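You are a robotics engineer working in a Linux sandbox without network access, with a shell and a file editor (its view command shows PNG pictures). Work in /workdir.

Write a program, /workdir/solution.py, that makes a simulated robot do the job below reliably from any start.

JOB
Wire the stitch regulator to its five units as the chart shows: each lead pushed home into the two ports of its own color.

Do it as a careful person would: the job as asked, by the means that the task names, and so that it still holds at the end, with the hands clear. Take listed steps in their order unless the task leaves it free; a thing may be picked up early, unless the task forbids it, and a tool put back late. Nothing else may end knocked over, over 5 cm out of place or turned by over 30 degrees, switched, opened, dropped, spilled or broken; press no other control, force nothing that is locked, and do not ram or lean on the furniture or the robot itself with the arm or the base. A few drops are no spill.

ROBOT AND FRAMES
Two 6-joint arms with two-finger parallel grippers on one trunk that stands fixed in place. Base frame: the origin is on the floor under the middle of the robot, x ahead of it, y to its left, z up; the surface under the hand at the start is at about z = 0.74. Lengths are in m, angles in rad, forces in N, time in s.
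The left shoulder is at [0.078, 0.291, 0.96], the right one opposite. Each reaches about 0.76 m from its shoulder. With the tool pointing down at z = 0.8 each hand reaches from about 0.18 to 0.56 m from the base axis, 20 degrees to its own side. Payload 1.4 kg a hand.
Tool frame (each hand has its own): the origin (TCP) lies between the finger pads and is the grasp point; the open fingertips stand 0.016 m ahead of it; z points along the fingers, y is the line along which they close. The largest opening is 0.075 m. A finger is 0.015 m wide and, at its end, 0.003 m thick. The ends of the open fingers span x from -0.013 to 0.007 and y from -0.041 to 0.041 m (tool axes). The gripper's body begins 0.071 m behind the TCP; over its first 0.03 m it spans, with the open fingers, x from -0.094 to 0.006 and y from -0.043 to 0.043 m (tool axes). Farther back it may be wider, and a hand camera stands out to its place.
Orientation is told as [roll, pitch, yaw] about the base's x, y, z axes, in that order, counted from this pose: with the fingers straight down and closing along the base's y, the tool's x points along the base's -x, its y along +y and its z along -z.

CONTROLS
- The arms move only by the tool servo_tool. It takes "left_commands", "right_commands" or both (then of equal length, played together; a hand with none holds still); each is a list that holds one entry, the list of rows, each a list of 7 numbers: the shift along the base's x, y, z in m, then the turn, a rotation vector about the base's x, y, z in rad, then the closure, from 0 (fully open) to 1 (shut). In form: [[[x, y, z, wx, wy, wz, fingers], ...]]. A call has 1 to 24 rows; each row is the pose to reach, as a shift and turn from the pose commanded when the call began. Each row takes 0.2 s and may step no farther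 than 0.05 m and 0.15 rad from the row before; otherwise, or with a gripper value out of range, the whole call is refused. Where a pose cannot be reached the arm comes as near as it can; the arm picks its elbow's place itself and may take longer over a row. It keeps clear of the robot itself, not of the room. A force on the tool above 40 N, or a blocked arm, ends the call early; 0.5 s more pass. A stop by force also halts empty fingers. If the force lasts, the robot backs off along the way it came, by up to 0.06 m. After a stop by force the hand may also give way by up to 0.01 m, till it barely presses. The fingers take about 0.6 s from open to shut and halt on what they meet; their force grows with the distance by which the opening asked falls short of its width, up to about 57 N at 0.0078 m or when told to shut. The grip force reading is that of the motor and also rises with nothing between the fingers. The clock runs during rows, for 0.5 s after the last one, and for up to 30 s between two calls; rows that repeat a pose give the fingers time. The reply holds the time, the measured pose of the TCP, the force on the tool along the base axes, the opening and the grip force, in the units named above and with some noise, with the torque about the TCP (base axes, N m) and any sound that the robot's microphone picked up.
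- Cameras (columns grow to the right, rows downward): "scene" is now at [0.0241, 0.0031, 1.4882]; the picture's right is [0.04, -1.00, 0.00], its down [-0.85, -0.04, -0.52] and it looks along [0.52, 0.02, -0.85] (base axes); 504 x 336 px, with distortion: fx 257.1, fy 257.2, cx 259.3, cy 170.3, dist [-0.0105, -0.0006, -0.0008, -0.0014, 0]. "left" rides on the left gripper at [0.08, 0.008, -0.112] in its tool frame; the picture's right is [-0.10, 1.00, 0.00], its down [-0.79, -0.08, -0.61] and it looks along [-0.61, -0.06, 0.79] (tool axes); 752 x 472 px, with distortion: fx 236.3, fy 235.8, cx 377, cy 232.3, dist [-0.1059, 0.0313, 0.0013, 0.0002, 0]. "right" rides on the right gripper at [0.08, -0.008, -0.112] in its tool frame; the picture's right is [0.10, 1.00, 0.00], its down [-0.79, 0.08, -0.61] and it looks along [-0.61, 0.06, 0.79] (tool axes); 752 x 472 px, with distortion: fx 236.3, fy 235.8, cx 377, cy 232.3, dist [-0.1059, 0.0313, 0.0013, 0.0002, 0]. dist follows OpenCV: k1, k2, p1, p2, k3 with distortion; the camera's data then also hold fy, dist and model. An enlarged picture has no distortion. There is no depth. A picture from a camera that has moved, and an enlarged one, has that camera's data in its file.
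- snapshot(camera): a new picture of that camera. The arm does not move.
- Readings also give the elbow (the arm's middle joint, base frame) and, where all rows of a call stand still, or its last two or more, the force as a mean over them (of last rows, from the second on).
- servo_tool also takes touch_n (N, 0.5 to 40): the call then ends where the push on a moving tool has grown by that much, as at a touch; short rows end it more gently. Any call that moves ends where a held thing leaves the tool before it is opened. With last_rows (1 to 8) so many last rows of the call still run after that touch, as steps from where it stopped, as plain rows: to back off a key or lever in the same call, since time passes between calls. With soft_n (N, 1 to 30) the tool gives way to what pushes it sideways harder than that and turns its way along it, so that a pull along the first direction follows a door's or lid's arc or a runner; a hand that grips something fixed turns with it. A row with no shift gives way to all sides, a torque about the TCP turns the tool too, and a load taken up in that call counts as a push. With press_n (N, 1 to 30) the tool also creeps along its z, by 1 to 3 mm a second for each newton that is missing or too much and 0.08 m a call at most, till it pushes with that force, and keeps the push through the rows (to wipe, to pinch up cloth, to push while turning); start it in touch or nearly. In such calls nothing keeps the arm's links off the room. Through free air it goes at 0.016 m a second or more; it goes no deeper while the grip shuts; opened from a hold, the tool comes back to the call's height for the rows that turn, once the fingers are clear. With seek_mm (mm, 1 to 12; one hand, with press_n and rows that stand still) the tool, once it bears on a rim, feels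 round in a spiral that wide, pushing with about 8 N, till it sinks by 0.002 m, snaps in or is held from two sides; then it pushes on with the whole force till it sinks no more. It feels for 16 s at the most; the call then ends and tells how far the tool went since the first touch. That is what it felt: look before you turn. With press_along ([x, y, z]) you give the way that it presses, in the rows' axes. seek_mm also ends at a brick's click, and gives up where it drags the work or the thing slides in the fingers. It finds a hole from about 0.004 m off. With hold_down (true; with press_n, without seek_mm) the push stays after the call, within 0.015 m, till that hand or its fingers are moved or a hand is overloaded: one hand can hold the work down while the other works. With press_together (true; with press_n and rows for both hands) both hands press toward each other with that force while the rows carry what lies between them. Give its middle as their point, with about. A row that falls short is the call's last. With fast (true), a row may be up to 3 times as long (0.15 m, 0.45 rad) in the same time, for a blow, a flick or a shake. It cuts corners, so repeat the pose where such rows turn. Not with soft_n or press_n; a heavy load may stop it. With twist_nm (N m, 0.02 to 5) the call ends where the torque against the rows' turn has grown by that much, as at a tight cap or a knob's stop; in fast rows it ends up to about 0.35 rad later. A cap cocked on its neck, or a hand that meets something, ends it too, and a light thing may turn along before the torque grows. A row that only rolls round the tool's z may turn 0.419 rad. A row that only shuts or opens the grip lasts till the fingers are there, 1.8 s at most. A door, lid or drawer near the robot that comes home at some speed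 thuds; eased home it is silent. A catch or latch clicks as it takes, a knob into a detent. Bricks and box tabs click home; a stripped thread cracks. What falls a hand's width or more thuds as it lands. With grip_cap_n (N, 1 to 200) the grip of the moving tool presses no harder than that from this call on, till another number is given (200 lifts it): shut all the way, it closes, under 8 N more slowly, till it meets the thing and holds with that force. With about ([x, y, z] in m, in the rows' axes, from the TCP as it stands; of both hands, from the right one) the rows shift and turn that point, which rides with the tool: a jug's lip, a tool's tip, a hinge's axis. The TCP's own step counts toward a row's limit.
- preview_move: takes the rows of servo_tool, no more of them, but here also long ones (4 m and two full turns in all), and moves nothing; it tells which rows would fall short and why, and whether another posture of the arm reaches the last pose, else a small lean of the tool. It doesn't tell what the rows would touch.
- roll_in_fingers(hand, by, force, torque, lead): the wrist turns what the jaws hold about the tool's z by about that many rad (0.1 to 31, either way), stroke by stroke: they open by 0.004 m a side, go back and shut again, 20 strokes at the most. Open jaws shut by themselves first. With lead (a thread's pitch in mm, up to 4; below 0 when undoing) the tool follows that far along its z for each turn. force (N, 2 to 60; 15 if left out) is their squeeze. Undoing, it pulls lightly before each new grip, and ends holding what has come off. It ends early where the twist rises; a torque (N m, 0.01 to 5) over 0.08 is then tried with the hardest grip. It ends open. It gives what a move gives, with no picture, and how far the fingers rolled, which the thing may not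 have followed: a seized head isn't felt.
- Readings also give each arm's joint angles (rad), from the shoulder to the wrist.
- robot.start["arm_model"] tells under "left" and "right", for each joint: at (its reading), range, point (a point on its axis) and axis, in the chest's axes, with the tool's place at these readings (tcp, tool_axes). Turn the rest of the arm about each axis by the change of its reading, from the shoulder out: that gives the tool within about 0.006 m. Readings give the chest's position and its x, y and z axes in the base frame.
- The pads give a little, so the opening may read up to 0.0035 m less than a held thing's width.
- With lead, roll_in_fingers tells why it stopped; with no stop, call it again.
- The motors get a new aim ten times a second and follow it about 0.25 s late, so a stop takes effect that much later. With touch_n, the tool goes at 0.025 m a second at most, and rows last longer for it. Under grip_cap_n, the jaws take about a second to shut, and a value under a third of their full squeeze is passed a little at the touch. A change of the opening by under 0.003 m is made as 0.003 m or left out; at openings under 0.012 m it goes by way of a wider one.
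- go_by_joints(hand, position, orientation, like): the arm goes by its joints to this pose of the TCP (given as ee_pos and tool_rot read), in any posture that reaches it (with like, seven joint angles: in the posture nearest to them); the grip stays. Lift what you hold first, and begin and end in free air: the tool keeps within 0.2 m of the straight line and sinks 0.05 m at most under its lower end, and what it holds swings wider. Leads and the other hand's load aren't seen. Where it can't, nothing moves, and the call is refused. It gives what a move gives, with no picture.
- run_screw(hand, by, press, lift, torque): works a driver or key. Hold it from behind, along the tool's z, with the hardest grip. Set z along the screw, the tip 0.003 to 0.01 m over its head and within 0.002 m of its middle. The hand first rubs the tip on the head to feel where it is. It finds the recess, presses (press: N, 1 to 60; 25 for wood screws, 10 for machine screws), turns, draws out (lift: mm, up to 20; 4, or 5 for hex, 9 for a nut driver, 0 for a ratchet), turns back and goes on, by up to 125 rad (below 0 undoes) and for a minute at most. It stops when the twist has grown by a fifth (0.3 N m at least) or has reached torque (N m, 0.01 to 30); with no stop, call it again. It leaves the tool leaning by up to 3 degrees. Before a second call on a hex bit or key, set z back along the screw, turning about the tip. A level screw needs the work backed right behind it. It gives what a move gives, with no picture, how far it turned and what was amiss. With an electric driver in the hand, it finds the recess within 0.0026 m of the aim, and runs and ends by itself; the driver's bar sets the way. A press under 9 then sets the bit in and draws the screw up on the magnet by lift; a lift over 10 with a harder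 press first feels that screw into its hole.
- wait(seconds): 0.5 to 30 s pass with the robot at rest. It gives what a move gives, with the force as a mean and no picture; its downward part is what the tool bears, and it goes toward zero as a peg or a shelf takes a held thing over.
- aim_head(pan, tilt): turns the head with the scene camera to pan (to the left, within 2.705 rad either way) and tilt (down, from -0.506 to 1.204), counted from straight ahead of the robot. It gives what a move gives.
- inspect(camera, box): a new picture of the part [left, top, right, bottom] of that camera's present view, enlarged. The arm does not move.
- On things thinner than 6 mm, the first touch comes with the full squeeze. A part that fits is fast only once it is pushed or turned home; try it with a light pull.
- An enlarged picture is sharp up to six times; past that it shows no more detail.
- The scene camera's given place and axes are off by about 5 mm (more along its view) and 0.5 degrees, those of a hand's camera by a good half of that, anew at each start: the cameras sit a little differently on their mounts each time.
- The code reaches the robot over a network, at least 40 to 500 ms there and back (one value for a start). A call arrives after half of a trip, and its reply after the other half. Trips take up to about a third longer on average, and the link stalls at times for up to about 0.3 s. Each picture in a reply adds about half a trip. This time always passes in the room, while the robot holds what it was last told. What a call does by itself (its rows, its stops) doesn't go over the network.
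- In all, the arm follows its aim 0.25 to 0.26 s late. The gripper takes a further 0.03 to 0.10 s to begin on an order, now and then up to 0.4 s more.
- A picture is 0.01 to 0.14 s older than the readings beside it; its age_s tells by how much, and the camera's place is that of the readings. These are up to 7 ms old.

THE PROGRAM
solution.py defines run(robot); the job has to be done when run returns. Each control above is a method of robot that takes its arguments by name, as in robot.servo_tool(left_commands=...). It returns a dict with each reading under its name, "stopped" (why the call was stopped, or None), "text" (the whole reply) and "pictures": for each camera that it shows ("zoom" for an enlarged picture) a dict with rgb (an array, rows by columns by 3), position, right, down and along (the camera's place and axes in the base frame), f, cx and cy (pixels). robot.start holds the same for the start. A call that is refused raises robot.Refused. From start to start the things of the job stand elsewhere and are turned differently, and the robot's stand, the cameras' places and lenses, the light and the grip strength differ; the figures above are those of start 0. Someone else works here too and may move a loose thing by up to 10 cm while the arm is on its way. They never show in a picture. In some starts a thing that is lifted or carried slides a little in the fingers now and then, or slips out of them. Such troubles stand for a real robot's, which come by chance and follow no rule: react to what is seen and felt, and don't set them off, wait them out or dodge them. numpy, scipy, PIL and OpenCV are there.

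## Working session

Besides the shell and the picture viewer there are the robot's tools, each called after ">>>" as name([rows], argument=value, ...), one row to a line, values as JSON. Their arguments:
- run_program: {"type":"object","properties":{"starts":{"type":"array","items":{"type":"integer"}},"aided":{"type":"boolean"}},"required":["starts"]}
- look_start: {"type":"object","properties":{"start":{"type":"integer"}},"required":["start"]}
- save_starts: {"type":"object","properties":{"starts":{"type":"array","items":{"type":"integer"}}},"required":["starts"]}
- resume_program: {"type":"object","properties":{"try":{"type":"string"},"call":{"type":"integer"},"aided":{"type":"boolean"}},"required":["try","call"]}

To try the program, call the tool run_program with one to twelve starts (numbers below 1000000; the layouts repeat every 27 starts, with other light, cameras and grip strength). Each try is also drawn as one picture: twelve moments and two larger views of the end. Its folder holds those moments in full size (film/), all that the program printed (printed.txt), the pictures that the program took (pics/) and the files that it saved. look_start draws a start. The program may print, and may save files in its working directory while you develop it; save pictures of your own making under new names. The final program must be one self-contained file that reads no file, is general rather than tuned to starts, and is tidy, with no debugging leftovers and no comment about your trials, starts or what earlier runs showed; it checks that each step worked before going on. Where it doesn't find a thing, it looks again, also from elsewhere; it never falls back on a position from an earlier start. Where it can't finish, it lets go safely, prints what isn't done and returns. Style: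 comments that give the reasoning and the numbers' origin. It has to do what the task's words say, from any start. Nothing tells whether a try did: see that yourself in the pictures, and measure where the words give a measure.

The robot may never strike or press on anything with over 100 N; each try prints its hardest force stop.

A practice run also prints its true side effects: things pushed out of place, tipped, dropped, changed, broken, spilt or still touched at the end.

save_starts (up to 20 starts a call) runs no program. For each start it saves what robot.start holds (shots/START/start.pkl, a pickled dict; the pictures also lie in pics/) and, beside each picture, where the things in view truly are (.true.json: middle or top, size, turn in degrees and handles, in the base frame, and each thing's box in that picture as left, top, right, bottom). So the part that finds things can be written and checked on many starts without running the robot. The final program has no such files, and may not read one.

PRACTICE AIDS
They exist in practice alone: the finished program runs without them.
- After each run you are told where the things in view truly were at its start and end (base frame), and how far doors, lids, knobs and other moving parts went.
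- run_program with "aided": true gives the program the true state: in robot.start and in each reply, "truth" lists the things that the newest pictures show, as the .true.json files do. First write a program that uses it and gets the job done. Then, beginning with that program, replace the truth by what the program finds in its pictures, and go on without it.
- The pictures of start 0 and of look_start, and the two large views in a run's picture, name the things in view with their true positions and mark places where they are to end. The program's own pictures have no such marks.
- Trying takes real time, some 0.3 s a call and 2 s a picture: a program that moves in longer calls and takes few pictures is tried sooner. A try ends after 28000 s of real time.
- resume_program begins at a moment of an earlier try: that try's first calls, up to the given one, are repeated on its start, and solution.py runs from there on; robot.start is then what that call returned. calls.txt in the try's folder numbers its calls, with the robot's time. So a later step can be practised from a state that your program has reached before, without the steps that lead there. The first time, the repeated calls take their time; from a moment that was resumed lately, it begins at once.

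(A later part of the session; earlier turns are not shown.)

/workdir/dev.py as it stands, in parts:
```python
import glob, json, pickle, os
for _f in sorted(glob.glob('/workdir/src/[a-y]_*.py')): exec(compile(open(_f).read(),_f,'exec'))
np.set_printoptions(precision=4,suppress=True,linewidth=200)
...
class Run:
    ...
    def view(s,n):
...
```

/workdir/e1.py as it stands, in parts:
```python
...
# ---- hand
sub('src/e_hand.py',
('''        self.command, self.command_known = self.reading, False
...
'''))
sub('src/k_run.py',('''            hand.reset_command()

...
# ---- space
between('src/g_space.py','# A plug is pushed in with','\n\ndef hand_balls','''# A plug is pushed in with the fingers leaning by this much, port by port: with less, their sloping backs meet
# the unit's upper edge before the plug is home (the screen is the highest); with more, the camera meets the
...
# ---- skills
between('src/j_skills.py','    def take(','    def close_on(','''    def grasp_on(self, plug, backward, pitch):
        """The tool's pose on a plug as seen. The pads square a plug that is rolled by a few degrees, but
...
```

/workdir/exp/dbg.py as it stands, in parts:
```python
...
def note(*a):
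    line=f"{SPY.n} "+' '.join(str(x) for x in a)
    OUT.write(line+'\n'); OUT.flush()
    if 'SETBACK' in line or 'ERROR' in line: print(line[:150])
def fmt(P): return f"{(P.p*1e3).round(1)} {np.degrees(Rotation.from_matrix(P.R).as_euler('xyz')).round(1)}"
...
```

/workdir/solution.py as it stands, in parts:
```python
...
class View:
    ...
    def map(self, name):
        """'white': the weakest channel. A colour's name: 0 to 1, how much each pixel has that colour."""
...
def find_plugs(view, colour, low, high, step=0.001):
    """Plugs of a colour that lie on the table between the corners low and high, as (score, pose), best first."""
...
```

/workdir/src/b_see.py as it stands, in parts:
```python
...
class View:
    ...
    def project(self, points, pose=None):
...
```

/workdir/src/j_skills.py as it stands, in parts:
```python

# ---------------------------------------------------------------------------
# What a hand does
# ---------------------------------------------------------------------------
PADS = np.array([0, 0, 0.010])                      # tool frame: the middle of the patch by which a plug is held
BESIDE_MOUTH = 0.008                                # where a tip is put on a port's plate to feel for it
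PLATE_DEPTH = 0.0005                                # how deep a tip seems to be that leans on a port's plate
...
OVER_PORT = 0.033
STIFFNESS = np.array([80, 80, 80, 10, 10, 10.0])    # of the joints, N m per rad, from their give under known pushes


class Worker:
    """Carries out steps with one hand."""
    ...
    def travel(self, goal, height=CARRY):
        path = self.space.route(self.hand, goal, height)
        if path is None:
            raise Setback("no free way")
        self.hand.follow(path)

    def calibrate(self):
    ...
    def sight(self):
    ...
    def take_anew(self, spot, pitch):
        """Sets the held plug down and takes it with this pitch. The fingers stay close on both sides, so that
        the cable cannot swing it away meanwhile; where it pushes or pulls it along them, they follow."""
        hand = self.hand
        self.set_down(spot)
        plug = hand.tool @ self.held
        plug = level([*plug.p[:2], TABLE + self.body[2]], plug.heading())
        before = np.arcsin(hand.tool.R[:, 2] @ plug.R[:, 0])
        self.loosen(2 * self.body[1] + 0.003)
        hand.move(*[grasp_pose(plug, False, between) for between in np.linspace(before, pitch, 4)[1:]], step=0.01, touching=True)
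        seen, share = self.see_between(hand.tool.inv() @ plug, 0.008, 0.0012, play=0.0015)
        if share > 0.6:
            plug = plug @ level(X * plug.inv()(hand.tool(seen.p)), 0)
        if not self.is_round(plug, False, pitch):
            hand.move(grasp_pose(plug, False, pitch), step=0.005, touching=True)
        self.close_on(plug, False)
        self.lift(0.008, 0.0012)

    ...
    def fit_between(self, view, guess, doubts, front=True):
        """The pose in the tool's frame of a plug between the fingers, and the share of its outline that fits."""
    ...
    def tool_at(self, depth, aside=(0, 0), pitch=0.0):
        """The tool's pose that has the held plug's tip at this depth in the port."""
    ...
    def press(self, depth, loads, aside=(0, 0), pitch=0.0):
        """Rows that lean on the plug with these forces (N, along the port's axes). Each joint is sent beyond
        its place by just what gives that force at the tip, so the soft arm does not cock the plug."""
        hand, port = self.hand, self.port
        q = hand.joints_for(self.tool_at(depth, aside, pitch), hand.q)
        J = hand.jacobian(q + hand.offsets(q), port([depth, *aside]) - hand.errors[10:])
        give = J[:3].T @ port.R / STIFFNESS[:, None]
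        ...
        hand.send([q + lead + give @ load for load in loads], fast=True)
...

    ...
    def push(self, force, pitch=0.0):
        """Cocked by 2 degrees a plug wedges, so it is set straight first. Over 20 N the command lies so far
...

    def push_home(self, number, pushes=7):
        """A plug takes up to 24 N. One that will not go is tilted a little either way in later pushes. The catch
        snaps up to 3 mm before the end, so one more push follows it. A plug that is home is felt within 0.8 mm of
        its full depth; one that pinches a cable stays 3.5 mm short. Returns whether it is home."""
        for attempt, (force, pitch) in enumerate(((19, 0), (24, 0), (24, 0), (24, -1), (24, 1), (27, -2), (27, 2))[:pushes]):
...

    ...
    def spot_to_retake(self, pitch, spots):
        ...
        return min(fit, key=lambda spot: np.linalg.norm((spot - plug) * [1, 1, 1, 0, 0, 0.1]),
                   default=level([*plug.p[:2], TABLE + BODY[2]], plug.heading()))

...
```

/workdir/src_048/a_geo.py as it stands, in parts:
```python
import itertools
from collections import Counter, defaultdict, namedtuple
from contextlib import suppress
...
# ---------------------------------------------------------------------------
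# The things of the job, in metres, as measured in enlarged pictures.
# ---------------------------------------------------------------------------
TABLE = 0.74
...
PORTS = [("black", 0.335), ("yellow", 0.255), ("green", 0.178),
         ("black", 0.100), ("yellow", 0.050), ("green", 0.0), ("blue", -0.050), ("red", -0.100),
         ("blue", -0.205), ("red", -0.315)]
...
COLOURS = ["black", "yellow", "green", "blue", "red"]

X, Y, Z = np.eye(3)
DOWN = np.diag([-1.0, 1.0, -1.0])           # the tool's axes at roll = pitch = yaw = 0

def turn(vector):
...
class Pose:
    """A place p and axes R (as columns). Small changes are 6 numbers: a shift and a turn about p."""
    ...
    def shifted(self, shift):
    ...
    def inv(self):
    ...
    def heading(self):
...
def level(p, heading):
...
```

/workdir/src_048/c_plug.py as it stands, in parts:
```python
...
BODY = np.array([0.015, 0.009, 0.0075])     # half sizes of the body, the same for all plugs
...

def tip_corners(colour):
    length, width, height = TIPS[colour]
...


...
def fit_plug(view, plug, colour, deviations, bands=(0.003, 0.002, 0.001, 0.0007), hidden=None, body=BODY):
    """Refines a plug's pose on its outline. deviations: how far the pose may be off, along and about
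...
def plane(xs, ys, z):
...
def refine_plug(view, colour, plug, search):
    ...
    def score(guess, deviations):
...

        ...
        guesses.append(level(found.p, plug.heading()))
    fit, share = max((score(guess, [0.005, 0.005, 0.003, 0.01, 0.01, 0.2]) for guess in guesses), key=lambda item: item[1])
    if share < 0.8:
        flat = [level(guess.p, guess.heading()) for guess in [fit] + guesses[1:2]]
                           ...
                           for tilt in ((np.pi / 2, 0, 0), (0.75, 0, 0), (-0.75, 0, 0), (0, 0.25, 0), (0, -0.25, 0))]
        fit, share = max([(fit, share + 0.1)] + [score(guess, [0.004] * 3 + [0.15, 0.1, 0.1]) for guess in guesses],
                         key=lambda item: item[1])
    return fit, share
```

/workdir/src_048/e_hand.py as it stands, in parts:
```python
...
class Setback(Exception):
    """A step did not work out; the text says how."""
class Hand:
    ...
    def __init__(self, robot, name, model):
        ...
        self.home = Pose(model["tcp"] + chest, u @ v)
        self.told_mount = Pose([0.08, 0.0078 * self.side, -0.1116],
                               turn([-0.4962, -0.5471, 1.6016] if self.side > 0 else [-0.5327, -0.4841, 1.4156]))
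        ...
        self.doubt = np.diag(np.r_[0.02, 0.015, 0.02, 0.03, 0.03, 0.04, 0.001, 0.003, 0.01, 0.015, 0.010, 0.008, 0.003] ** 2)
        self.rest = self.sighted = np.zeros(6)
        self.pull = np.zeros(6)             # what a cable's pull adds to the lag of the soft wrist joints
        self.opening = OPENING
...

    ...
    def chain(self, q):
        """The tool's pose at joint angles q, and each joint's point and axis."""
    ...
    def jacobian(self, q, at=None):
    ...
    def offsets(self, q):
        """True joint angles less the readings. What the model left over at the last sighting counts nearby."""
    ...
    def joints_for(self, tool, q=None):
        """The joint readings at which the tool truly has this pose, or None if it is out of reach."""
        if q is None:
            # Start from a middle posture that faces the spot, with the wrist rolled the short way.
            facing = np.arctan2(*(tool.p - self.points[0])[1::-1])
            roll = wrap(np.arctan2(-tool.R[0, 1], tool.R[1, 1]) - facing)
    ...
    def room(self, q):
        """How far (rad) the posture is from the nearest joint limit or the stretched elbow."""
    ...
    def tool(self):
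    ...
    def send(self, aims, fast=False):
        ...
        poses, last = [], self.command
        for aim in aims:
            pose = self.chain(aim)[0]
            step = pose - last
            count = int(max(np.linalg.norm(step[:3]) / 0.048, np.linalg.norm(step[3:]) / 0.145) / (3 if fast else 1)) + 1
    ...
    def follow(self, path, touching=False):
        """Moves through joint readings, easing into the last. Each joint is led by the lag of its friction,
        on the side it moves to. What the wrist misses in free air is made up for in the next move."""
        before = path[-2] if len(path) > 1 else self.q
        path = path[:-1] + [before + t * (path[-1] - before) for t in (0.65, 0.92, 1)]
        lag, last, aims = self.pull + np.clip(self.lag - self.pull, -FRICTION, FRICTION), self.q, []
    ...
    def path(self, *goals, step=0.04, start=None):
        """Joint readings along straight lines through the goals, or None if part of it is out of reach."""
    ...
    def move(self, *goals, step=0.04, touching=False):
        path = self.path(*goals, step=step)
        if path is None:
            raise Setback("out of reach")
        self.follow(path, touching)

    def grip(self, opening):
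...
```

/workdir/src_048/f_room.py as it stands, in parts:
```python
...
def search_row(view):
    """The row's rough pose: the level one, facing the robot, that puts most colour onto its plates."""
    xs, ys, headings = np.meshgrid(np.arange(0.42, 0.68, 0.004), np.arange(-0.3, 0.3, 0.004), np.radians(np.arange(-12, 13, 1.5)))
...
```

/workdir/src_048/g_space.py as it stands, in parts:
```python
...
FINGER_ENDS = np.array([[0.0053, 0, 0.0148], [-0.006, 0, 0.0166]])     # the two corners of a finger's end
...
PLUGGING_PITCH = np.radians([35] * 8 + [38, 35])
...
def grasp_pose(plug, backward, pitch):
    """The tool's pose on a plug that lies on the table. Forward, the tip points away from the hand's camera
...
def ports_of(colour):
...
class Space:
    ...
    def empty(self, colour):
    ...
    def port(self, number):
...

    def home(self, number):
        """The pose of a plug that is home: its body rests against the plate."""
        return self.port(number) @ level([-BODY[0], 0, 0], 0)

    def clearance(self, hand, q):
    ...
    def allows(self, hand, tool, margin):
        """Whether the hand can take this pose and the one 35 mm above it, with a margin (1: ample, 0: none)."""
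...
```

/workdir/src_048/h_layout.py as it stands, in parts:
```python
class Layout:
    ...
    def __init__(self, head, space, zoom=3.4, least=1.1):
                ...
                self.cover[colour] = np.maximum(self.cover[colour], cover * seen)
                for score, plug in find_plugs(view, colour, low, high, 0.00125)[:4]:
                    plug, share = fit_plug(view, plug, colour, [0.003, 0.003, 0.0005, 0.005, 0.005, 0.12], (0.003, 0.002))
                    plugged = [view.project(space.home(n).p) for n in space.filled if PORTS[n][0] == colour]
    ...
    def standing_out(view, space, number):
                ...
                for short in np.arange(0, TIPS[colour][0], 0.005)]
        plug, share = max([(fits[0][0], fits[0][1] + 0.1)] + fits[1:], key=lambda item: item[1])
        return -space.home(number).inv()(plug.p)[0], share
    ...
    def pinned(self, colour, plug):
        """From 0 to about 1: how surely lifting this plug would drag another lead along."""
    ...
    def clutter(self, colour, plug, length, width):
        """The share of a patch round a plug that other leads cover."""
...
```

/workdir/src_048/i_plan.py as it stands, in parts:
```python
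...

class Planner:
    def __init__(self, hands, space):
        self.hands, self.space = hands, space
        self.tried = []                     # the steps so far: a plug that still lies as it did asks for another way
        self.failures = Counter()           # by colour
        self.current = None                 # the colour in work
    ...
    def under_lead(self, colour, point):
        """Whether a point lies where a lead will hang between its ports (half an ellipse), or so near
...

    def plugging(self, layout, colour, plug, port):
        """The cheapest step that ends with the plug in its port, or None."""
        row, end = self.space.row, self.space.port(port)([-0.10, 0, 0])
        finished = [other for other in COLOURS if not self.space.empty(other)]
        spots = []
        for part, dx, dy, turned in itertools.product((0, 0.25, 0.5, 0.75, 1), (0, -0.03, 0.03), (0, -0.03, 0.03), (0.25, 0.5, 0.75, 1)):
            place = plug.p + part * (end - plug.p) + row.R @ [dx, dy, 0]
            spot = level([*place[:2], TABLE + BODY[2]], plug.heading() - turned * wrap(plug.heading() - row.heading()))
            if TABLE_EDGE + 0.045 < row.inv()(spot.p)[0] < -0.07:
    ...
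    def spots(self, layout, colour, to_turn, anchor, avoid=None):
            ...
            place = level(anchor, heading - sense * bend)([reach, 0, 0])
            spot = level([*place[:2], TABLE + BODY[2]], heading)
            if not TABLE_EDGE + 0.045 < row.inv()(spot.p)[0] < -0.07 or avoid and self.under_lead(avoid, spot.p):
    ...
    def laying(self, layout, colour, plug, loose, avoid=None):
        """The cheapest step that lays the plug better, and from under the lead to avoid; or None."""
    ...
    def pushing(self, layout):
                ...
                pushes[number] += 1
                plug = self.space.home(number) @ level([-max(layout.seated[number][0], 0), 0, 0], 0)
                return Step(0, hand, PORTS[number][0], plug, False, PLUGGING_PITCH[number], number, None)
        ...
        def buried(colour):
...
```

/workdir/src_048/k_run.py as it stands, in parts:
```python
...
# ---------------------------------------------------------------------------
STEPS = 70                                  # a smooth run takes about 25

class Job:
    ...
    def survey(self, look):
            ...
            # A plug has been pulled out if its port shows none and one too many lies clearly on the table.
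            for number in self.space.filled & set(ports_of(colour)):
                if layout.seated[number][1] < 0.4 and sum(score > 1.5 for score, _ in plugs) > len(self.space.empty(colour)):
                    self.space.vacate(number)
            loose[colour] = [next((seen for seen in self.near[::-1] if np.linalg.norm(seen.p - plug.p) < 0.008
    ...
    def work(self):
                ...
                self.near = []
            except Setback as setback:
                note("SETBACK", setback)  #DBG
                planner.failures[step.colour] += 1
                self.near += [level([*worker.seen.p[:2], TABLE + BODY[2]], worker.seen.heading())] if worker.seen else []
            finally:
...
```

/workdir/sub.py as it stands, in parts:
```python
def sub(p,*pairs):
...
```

```bash
cd /workdir && cat > ed.py <<'EOF'
from sub import *
import glob,re
for f in ('src/b_see.py','src/d_fingers.py','src/j_skills.py'):
    s=open(f).read(); s=re.sub(r'\bbest\(','best_fit(',s); open(f,'w').write(s)
sub('src/c_plug.py',
('''    fit, share = max((score(guess, [0.005, 0.005, 0.003, 0.01, 0.01, 0.2]) for guess in guesses), key=lambda item: item[1])
''','''    fit, share = best_fit(score(guess, [0.005, 0.005, 0.003, 0.01, 0.01, 0.2]) for guess in guesses)
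'''),
('''        fit, share = max([(fit, share + 0.1)] + [score(guess, [0.004] * 3 + [0.15, 0.1, 0.1]) for guess in guesses],
                         key=lambda item: item[1])
''','''        tilted = [score(guess, [0.004] * 3 + [0.15, 0.1, 0.1]) for guess in guesses]
        fit, share = best_fit([(fit, share + 0.1)] + tilted)        # in doubt it lies flat
'''))
sub('src/h_layout.py',('max([(fits[0][0], fits[0][1] + 0.1)] + fits[1:], key=lambda item: item[1])','best_fit([(fits[0][0], fits[0][1] + 0.1)] + fits[1:])'))
sub('src/e_hand.py',
('''        before = path[-2] if len(path) > 1 else self.q
''','''        if path is None:
            raise Setback("out of reach")
        before = path[-2] if len(path) > 1 else self.q
'''),
('''        path = self.path(*goals, step=step)
        if path is None:
            raise Setback("out of reach")
        self.follow(path, touching)
''','''        self.follow(self.path(*goals, step=step), touching)
'''))
sub('src/j_skills.py',('''        J = hand.jacobian(q + hand.offsets(q), port(''','''        if q is None:
            raise Setback("out of reach")
        J = hand.jacobian(q + hand.offsets(q), port('''))
sub('src/k_run.py',('except Setback as setback:','except (Setback, self.robot.Refused) as setback:'))
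EOF
python3 ed.py; ./b.sh exp/dbg.py; cat src/*.py | grep -v '#DBG' | awk 'length>120' | wc -l;  grep -n '.\{121,\}' src/*.py | grep -v '#DBG' | cut -c1-200
```

```text
29
src/e_hand.py:32:        self.doubt = np.diag(np.r_[0.02, 0.015, 0.02, 0.03, 0.03, 0.04, 0.001, 0.003, 0.01, 0.015, 0.010, 0.008, 0.003] ** 2)
src/e_hand.py:155:            count = int(max(np.linalg.norm(step[:3]) / 0.048, np.linalg.norm(step[3:]) / 0.145) / (3 if fast else 1)) + 1
src/e_hand.py:217:        return list(np.linspace(start, end, int(np.abs(end - start).max() / 0.09) + 2)[1:]) if self.room(end) > 0 else None
src/f_room.py:10:    xs, ys, headings = np.meshgrid(np.arange(0.42, 0.68, 0.004), np.arange(-0.3, 0.3, 0.004), np.radians(np.arange(-12, 13, 1.5)))
src/h_layout.py:31:                    plug, share = fit_plug(view, plug, colour, [0.003, 0.003, 0.0005, 0.005, 0.005, 0.12], (0.003, 0.002))
src/h_layout.py:34:                            and all(np.linalg.norm(view.project(plug.p) - spot) > 0.024 * view.f[0] for spot in plugged)):
src/h_layout.py:52:        fits = [fit_plug(view, space.home(number) @ level([-short, 0, 0], 0), colour, [0.003, 0.001, 0.0002, *[0.002] * 3],
src/h_layout.py:73:        pieces = [np.argwhere(labels == n)[:, ::-1] for n in range(1, count) if np.hypot(*stats[n, 2:4]) * self.STEP > 0.024]
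src/h_layout.py:84:        return max((np.exp(-np.linalg.norm(spot - plug.p[:2]) / 0.08) for _, under, spot in self.crossings if under == colour), default=0)
src/h_layout.py:88:        patch = np.array([[a, b, 0] for a in np.arange(-length, length, 0.003) for b in np.arange(-width, width, 0.003)])
src/i_plan.py:83:        for part, dx, dy, turned in itertools.product((0, 0.25, 0.5, 0.75, 1), (0, -0.03, 0.03), (0, -0.03, 0.03), (0.25, 0.5, 0.75, 1)):
src/i_plan.py:87:                cost = 25 * layout.clutter(colour, spot, 0.036, 0.027) + sum(self.under_lead(lead, spot.p) for lead in finished)
src/i_plan.py:94:                if all(self.space.allows(step.hand, grasp_pose(spot, False, pitch), 1) for pitch in (PLUGGING_PITCH[port], step.pitch)):
src/i_plan.py:112:            cost += 25 * layout.clutter(colour, spot, 0.036, 0.027) + sum(self.under_lead(lead, spot.p) for lead in finished)
src/i_plan.py:122:                      for hand in self.hands for backward in (True, False) for pitch in np.radians([15, 3, 25, -12, 35, 42, -25])
src/i_plan.py:195:            return (self.failures[colour] // 3 - 4 * (colour in half_done) - 4 * (colour == self.current) + len(buried(colour))
src/i_plan.py:205:                clearing = layout.pinned(other, plug) < 0.4 and self.laying(layout, other, plug, loose[other], avoid=colour)
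src/j_skills.py:50:        for x, y, z, yaw, pitch in ((-0.12, 0.2, 0.06, 0, 25), (-0.07, 0.06, 0.045, -15, 30), (-0.08, 0.22, 0.045, 20, 15),
src/j_skills.py:89:        tilt = np.sign([roll, nose]) * [np.interp(abs(roll), [4, 19, 40, 60], [0, 15, 15, 0]), np.clip(abs(nose) - 1.5, 0, 8)]
src/j_skills.py:131:        hand.move(*[grasp_pose(plug, False, between) for between in np.linspace(before, pitch, 4)[1:]], step=0.01, touching=True)
src/j_skills.py:167:        senses = sorted((1, -1), key=lambda sense: sum(s == sense for s, _ in tried) // 2 - 1.5 * (0 < -sense * roll < 1.35))
src/j_skills.py:171:            poses = (spot.shifted(Z * height) @ Pose(np.zeros(3), turn(X * angle)) @ self.held.inv() for height in heights)
src/j_skills.py:172:            return next((pose for pose in poses if all(space.allows(hand, pose.shifted(-pose.R[:, 2] * b), 0.1) for b in {0, back})), None)
src/j_skills.py:211:            return (np.abs(y) > self.body[1] - 0.0018) & (x < FINGER_ENDS[0, 0] + 0.001) | (not front) & (points[:, 0] > 0)
src/j_skills.py:226:            fits = [self.fit_between(view, guess, [0.004 + along, sideways, 2 * across, 0.01, 0.2, turned]) for guess in guesses]
src/j_skills.py:286:        self.hand.move(self.tool_at(-0.010, (aside, OVER_PORT)), self.tool_at(-0.010, (aside, 0)), step=0.012, touching=True)
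src/j_skills.py:369:        for attempt, (force, pitch) in enumerate(((19, 0), (24, 0), (24, 0), (24, -1), (24, 1), (27, -2), (27, 2))[:pushes]):
src/k_run.py:39:                if layout.seated[number][1] < 0.4 and sum(score > 1.5 for score, _ in plugs) > len(self.space.empty(colour)):
src/k_run.py:80:                self.near += [level([*worker.seen.p[:2], TABLE + BODY[2]], worker.seen.heading())] if worker.seen else []
```

```bash
cd /workdir && cat > ed.py <<'EOF'
from sub import *
sub('src/a_geo.py',('import itertools\n','''"""Wires the stitch regulator to its five units: each lead goes into the two ports of its colour.

The job is a loop of single steps, each planned from a new look of the head over the table:
  - lay a plug so that a hand can take it pointing at its port, or clear it from under a lead to come;
  - take a plug, feel for the port's plate and mouth, and push until the catch snaps;
  - push once more on a plug that is seen to stand out.
A step that does not work out ends with the plug put down and the hand parked. The next look then finds
things as they are, which also covers plugs that have slipped, sprung back or been moved by someone else.

The arms' readings are some millimetres and degrees off, and a port takes a tip from 1.5 mm off. So each hand
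steers by its own camera, which sees the fingers, the plug and the row of ports alike.
Lengths are in metres and angles in radians, unless a line says otherwise.
"""
import itertools
'''),
("# The things of the job, in metres, as measured in enlarged pictures.","# The things of the job, as measured in enlarged pictures"),
('''X, Y, Z = np.eye(3)
''','''# ---------------------------------------------------------------------------
# Geometry
# ---------------------------------------------------------------------------
X, Y, Z = np.eye(3)
'''))
sub('src/e_hand.py',
('''        self.doubt = np.diag(np.r_[0.02, 0.015, 0.02, 0.03, 0.03, 0.04, 0.001, 0.003, 0.01, 0.015, 0.010, 0.008, 0.003] ** 2)
''','''        # Their covariance: at first wide enough for the specified 2 to 6 degrees at the tool.
        self.doubt = np.diag(np.r_[0.02, 0.015, 0.02, 0.03, 0.03, 0.04, 0.001, 0.003, 0.01, 0.015,
                                   0.010, 0.008, 0.003] ** 2)
'''),
('''        self.told_mount = Pose(''','''        # The camera's specified seat in the tool's frame; the fingers will show the true one.
        self.told_mount = Pose('''),
('''        self.rest = self.sighted = np.zeros(6)
''','''        self.sighted = np.zeros(6)          # the joint angles at the last sighting of the row
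        self.rest = np.zeros(6)             # and what the errors' model left over there
'''),
('''            count = int(max(np.linalg.norm(step[:3]) / 0.048, np.linalg.norm(step[3:]) / 0.145) / (3 if fast else 1)) + 1
''','''            size = max(np.linalg.norm(step[:3]) / 0.048, np.linalg.norm(step[3:]) / 0.145)      # of 0.05 m, 0.15 rad
            count = int(size / (3 if fast else 1)) + 1
'''),
('''        for aim in aims:
            pose = self.chain(aim)[0]
''','''        for q in aims:
            pose = self.chain(q)[0]
'''),
('''        return list(np.linspace(start, end, int(np.abs(end - start).max() / 0.09) + 2)[1:]) if self.room(end) > 0 else None
''','''        if self.room(end) <= 0:
            return None
        return list(np.linspace(start, end, int(np.abs(end - start).max() / 0.09) + 2)[1:])
'''))
sub('src/f_room.py',
('''    xs, ys, headings = np.meshgrid(np.arange(0.42, 0.68, 0.004), np.arange(-0.3, 0.3, 0.004), np.radians(np.arange(-12, 13, 1.5)))
''','''    xs, ys, headings = np.meshgrid(np.arange(0.42, 0.68, 0.004), np.arange(-0.3, 0.3, 0.004),
                                   np.radians(np.arange(-12, 13, 1.5)))
'''),
('''    """The row's rough pose: the level one, facing the robot, that puts most colour onto its plates."""''',
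 '''    """The row's rough pose: the level one within the arms' reach, facing the robot, that puts most colour
    onto its plates."""'''))
sub('src/h_layout.py',
('''                    plug, share = fit_plug(view, plug, colour, [0.003, 0.003, 0.0005, 0.005, 0.005, 0.12], (0.003, 0.002))
                    plugged = [view.project(space.home(n).p) for n in space.filled if PORTS[n][0] == colour]
                    if (row.inv()(plug.p)[0] < -0.018 and score + share > least
                            and all(np.linalg.norm(view.project(plug.p) - spot) > 0.024 * view.f[0] for spot in plugged)):
                        found[colour].append((score + share, plug))
''','''                    plug, share = fit_plug(view, plug, colour, [0.003, 0.003, 0.0005, 0.005, 0.005, 0.12],
                                           bands=(0.003, 0.002))
                    # A plug in its port, or a plate, looks like one on the table along the same line of sight.
                    plugged = any(np.linalg.norm(view.project(plug.p) - view.project(space.home(n).p)) < 0.024 * view.f[0]
                                  for n in space.filled if PORTS[n][0] == colour)
                    if row.inv()(plug.p)[0] < -0.018 and score + share > least and not plugged:
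                        found[colour].append((score + share, plug))
'''),
('''        fits = [fit_plug(view, space.home(number) @ level([-short, 0, 0], 0), colour, [0.003, 0.001, 0.0002, *[0.002] * 3],
                         hidden=lambda points, _: points[:, 0] > 0.005, body=space.bodies[number])
''','''        fits = [fit_plug(view, space.home(number, short), colour, [0.003, 0.001, 0.0002, 0.002, 0.002, 0.002],
                         hidden=lambda points, _: points[:, 0] > 0.005, body=space.bodies[number])
'''),
('''        pieces = [np.argwhere(labels == n)[:, ::-1] for n in range(1, count) if np.hypot(*stats[n, 2:4]) * self.STEP > 0.024]
''','''        pieces = [np.argwhere(labels == n)[:, ::-1] for n in range(1, count)
                  if np.hypot(*stats[n, 2:4]) * self.STEP > 0.024]
'''),
('''        return max((np.exp(-np.linalg.norm(spot - plug.p[:2]) / 0.08) for _, under, spot in self.crossings if under == colour), default=0)
''','''        return max((np.exp(-np.linalg.norm(spot - plug.p[:2]) / 0.08)
                    for _, under, spot in self.crossings if under == colour), default=0)
'''),
('''        patch = np.array([[a, b, 0] for a in np.arange(-length, length, 0.003) for b in np.arange(-width, width, 0.003)])
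''','''        patch = plane(np.arange(-length, length, 0.003), np.arange(-width, width, 0.003), 0).reshape(-1, 3)
'''))
sub('src/g_space.py',('''    def home(self, number):
        """The pose of a plug that is home: its body rests against the plate."""
        return self.port(number) @ level([-BODY[0], 0, 0], 0)
''','''    def home(self, number, short=0.0):
        """The pose of a plug that is home, with its body against the plate, or so much short of that."""
        return self.port(number) @ level([-BODY[0] - short, 0, 0], 0)
'''))
sub('src/i_plan.py',
("self.space.home(number) @ level([-max(layout.seated[number][0], 0), 0, 0], 0)","self.space.home(number, max(layout.seated[number][0], 0))"),
('''    def plugging(self, layout''','''    def crowding(self, layout, colour, spot):
        """What it costs to lay a plug on a spot where other leads lie, or under one that is finished."""
        finished = [lead for lead in COLOURS if not self.space.empty(lead)]
        return 25 * layout.clutter(colour, spot, 0.036, 0.027) + sum(self.under_lead(lead, spot.p) for lead in finished)

    def plugging(self, layout'''),
('''        finished = [other for other in COLOURS if not self.space.empty(other)]
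        spots = []
        for part, dx, dy, turned in itertools.product((0, 0.25, 0.5, 0.75, 1), (0, -0.03, 0.03), (0, -0.03, 0.03), (0.25, 0.5, 0.75, 1)):
''','''        spots, parts, shifts = [], (0, 0.25, 0.5, 0.75, 1), (0, -0.03, 0.03)
        for part, dx, dy, turned in itertools.product(parts, shifts, shifts, parts[1:]):
'''),
('''                cost = 25 * layout.clutter(colour, spot, 0.036, 0.027) + sum(self.under_lead(lead, spot.p) for lead in finished)
                spots.append((cost + 0.2 * turned + 6 * np.linalg.norm(spot.p - plug.p), spot))
''','''                cost = self.crowding(layout, colour, spot) + 0.2 * turned + 6 * np.linalg.norm(spot.p - plug.p)
                spots.append((cost, spot))
'''),
('''                if all(self.space.allows(step.hand, grasp_pose(spot, False, pitch), 1) for pitch in (PLUGGING_PITCH[port], step.pitch)):
''','''                if all(self.space.allows(step.hand, grasp_pose(spot, False, pitch), 1)
                       for pitch in (PLUGGING_PITCH[port], step.pitch)):
'''),
('''        finished = [other for other in COLOURS if not self.space.empty(other)]
        spots = []
        for left''','''        spots = []
        for left'''),
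('''            cost += 25 * layout.clutter(colour, spot, 0.036, 0.027) + sum(self.under_lead(lead, spot.p) for lead in finished)
            spots.append((cost, spot, left))
''','''            spots.append((cost + self.crowding(layout, colour, spot), spot, left))
'''),
('''                      for hand in self.hands for backward in (True, False) for pitch in np.radians([15, 3, 25, -12, 35, 42, -25])
''','''                      for hand in self.hands for backward in (True, False)
                      for pitch in np.radians([15, 3, 25, -12, 35, 42, -25])
'''),
('''            return (self.failures[colour] // 3 - 4 * (colour in half_done) - 4 * (colour == self.current) + len(buried(colour))
                    + 2.5 * bool(covered) + 5 * max(covered, default=0), -max(plug.p[0] for plug in loose[colour]))
''','''            begun = (colour in half_done) + (colour == self.current)
            hindrance = len(buried(colour)) + 2.5 * bool(covered) + 5 * max(covered, default=0)
            return self.failures[colour] // 3 - 4 * begun + hindrance, -max(plug.p[0] for plug in loose[colour])
'''),
('''                clearing = layout.pinned(other, plug) < 0.4 and self.laying(layout, other, plug, loose[other], avoid=colour)
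''','''                free = layout.pinned(other, plug) < 0.4
                clearing = free and self.laying(layout, other, plug, loose[other], avoid=colour)
'''),
('''class Planner:
''','''class Planner:
    """Picks the cheapest step. Costs are rough and count in steps: a plain one costs about 1, and one that
    risks catching another lead several."""

'''))
sub('src/j_skills.py',
('''        for x, y, z, yaw, pitch in ((-0.12, 0.2, 0.06, 0, 25), (-0.07, 0.06, 0.045, -15, 30), (-0.08, 0.22, 0.045, 20, 15),
                                    (-0.09, 0.12, 0.05, 0, 35), (-0.10, 0.26, 0.05, -15, 30)):
''','''        for x, y, z, yaw, pitch in ((-0.12, 0.2, 0.06, 0, 25), (-0.07, 0.06, 0.045, -15, 30),
                                    (-0.08, 0.22, 0.045, 20, 15), (-0.09, 0.12, 0.05, 0, 35),
                                    (-0.10, 0.26, 0.05, -15, 30)):
'''),
('''        tilt = np.sign([roll, nose]) * [np.interp(abs(roll), [4, 19, 40, 60], [0, 15, 15, 0]), np.clip(abs(nose) - 1.5, 0, 8)]
''','''        tilt = np.copysign([np.interp(abs(roll), [4, 19, 40, 60], [0, 15, 15, 0]), np.clip(abs(nose) - 1.5, 0, 8)],
                           [roll, nose])
'''),
('''        hand.move(*[grasp_pose(plug, False, between) for between in np.linspace(before, pitch, 4)[1:]], step=0.01, touching=True)
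''','''        leaning = [grasp_pose(plug, False, between) for between in np.linspace(before, pitch, 4)[1:]]
        hand.move(*leaning, step=0.01, touching=True)
'''),
('''        senses = sorted((1, -1), key=lambda sense: sum(s == sense for s, _ in tried) // 2 - 1.5 * (0 < -sense * roll < 1.35))
''','''        nearer = {sense: 0 < -sense * roll < 1.35 for sense in (1, -1)}
        senses = sorted(nearer, key=lambda sense: sum(s == sense for s, _ in tried) // 2 - 1.5 * nearer[sense])
'''),
('''            poses = (spot.shifted(Z * height) @ Pose(np.zeros(3), turn(X * angle)) @ self.held.inv() for height in heights)
            return next((pose for pose in poses if all(space.allows(hand, pose.shifted(-pose.R[:, 2] * b), 0.1) for b in {0, back})), None)
''','''            for height in heights:
                pose = spot @ Pose(Z * height, turn(X * angle)) @ self.held.inv()
                if all(space.allows(hand, pose.shifted(-pose.R[:, 2] * way), 0.1) for way in {0, back}):
                    return pose
            return None
'''),
('''            return (np.abs(y) > self.body[1] - 0.0018) & (x < FINGER_ENDS[0, 0] + 0.001) | (not front) & (points[:, 0] > 0)
''','''            at_pads = (np.abs(y) > self.body[1] - 0.0018) & (x < FINGER_ENDS[0, 0] + 0.001)
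            return at_pads if front else at_pads | (points[:, 0] > 0)
'''),
('''            fits = [self.fit_between(view, guess, [0.004 + along, sideways, 2 * across, 0.01, 0.2, turned]) for guess in guesses]
            seen, share = best_fit([(seen, share + 0.1)] + fits)
''','''            doubts = [0.004 + along, sideways, 2 * across, 0.01, 0.2, turned]
            seen, share = best_fit([(seen, share + 0.1)] + [self.fit_between(view, guess, doubts) for guess in guesses])
'''),
('''        self.hand.move(self.tool_at(-0.010, (aside, OVER_PORT)), self.tool_at(-0.010, (aside, 0)), step=0.012, touching=True)
''','''        self.hand.move(*[self.tool_at(-0.010, (aside, height)) for height in (OVER_PORT, 0)], step=0.012, touching=True)
'''),
('''        for attempt, (force, pitch) in enumerate(((19, 0), (24, 0), (24, 0), (24, -1), (24, 1), (27, -2), (27, 2))[:pushes]):
''','''        for attempt, (force, pitch) in enumerate(PUSHES[:pushes]):
'''),
("def push_home(self, number, pushes=7):","def push_home(self, number, pushes=None):"),
('''"""A plug takes up to 24 N. One that will not go is tilted a little either way in later pushes. The catch
        snaps up to 3 mm before the end, so one more push follows it. A plug that is home is felt within 0.8 mm of
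        its full depth; one that pinches a cable stays 3.5 mm short. Returns whether it is home."""''',
'''"""The catch snaps up to 3 mm before the end, so one more push follows it. A plug that is home is felt
        within 0.8 mm of its full depth; one that pinches a cable stays 3.5 mm short. Returns whether it is home."""'''),
('''STIFFNESS = np.array([80, 80, 80, 10, 10, 10.0])    # of the joints, N m per rad, from their give under known pushes
''','''STIFFNESS = np.array([80, 80, 80, 10, 10, 10.0])    # of the joints, N m per rad, from their give under known pushes
# Force (N) and pitch (degrees), push by push. A plug takes up to 24 N; one that will not go is rocked a little.
PUSHES = [(19, 0), (24, 0), (24, 0), (24, -1), (24, 1), (27, -2), (27, 2)]
'''))
sub('src/k_run.py',
("STEPS = 70                                  # a smooth run takes about 25","STEPS = 70                                  # ten plugs at two or three steps each, and as many again for setbacks"),
('''            for number in self.space.filled & set(ports_of(colour)):
                if layout.seated[number][1] < 0.4 and sum(score > 1.5 for score, _ in plugs) > len(self.space.empty(colour)):
''','''            clearly = sum(score > 1.5 for score, _ in plugs)
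            for number in self.space.filled & set(ports_of(colour)):
                if layout.seated[number][1] < 0.4 and clearly > len(self.space.empty(colour)):
'''),
('''                self.near += [level([*worker.seen.p[:2], TABLE + BODY[2]], worker.seen.heading())] if worker.seen else []
''','''                if worker.seen:
                    self.near.append(on_table(worker.seen.p, worker.seen.heading()))
'''))
sub('src/c_plug.py',('def tip_corners(','''def on_table(place, heading, body=BODY):
    """The pose of a plug that lies flat on the table under this place."""
    return level([*place[:2], TABLE + body[2]], heading)


def tip_corners('''))
sub('src/i_plan.py',("level([*place[:2], TABLE + BODY[2]], plug.heading() - turned","on_table(place, plug.heading() - turned"),("level([*place[:2], TABLE + BODY[2]], heading)","on_table(place, heading)"))
sub('src/j_skills.py',("level([*plug.p[:2], TABLE + self.body[2]], plug.heading())","on_table(plug.p, plug.heading(), self.body)"),("level([*plug.p[:2], TABLE + BODY[2]], plug.heading())","on_table(plug.p, plug.heading())"))
EOF
python3 ed.py; ./b.sh exp/dbg.py;  grep -n '.\{121,\}' src/*.py | grep -v '#DBG' | cut -c1-200; grep -n "TABLE + BODY" src/*
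```

```text
src/h_layout.py:34:                    plugged = any(np.linalg.norm(view.project(plug.p) - view.project(space.home(n).p)) < 0.024 * view.f[0]
src/c_plug.py:138:    z = TABLE + BODY[2]
src/c_plug.py:185:        return fit, share - max(TABLE + BODY[2] - 0.004 - fit.p[2], 0) / 0.012
src/j_skills.py:496:            goal = hand.tool.shifted(Z * (TABLE + BODY[2] + short - plug.p[2]))
```

```bash
cd /workdir && cat > ed.py <<'EOF'
from sub import *
sub('src/h_layout.py',('''                    plugged = any(np.linalg.norm(view.project(plug.p) - view.project(space.home(n).p)) < 0.024 * view.f[0]
                                  for n in space.filled if PORTS[n][0] == colour)
                    if row.inv()(plug.p)[0] < -0.018 and score + share > least and not plugged:
''','''                    apart = all(np.linalg.norm(view.project(plug.p) - spot) > 0.024 * view.f[0] for spot in plugged)
                    if row.inv()(plug.p)[0] < -0.018 and score + share > least and apart:
'''),
('''                for score, plug in find_plugs(view, colour, low, high, 0.00125)[:4]:
''','''                plugged = [view.project(space.home(n).p) for n in space.filled if PORTS[n][0] == colour]
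                for score, plug in find_plugs(view, colour, low, high, 0.00125)[:4]:
'''))
EOF
python3 ed.py
cat > final.py <<'EOF'
import glob,re,ast,sys
parts=[''.join(l for l in open(f) if '#DBG' not in l).strip('\n') for f in sorted(glob.glob('/workdir/src/[a-y]_*.py'))]
s='\n\n\n'.join(parts)+'\n'
s=re.sub(r'\n{4,}','\n\n\n',s)
open(sys.argv[1] if len(sys.argv)>1 else '/workdir/solution.py','w').write(s)
T=ast.parse(s)
loads={}
for n in ast.walk(T):
    if isinstance(n,ast.Name) and isinstance(n.ctx,ast.Load): loads[n.id]=1
    if isinstance(n,ast.Attribute) and isinstance(n.ctx,ast.Load): loads[n.attr]=1
for n in ast.walk(T):
    if isinstance(n,(ast.FunctionDef,ast.ClassDef)) and n.name not in loads and not n.name.startswith('__'): print('unused def',n.name)
    if isinstance(n,ast.Attribute) and isinstance(n.ctx,ast.Store) and n.attr not in loads: print('unused attr',n.attr)
    if isinstance(n,ast.Name) and isinstance(n.ctx,ast.Store) and n.id not in loads and n.id!='_': print('unused name',n.id,n.lineno)
    if isinstance(n,ast.alias) and (n.asname or n.name) not in loads: print('unused import',n.name)
    if isinstance(n,ast.FunctionDef):
        L={m.id for m in ast.walk(n) if isinstance(m,ast.Name) and isinstance(m.ctx,ast.Load)}
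        for m in ast.walk(n):
            if isinstance(m,ast.Name) and isinstance(m.ctx,ast.Store) and m.id not in L and m.id!='_': print('unused local',n.name,m.id)
            if isinstance(m,ast.arg) and m.arg not in L and m.arg not in('self','_'): print('unused arg',n.name,m.arg)
import builtins
stores={n.id for n in ast.walk(T) if isinstance(n,ast.Name) and isinstance(n.ctx,ast.Store)}|{n.name for n in ast.walk(T) if isinstance(n,(ast.FunctionDef,ast.ClassDef,ast.ExceptHandler))}|{n.arg for n in ast.walk(T) if isinstance(n,ast.arg)}|{n.asname or n.name for n in ast.walk(T) if isinstance(n,ast.alias)}|set(dir(builtins))
print('undefined',{n.id for n in ast.walk(T) if isinstance(n,ast.Name)}-stores, 'lines',s.count('\n'),'longest',max(map(len,s.split('\n'))))
EOF
python3 final.py /tmp/final_try.py; ./b.sh exp/dbg.py; grep -n "as setback" src/k_run.py
```

```text
unused def run
undefined set() lines 1895 longest 120
78:            except (Setback, self.robot.Refused) as setback:
```

```bash
cd /workdir && cat > ed.py <<'EOF'
from sub import *
sub('src/k_run.py',('''                note("SETBACK", setback)  #DBG
''','''                note("SETBACK", setback)  #DBG
                print(f"Setback with the {step.colour} lead: {setback}")
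'''))
sub('exp/dbg.py',("if 'SETBACK' in line or 'ERROR' in line: print(line[:150])","if 'ERROR' in line: print(line[:150])"))
EOF
python3 ed.py; ./b.sh exp/dbg.py
```

```text
(no output)
```

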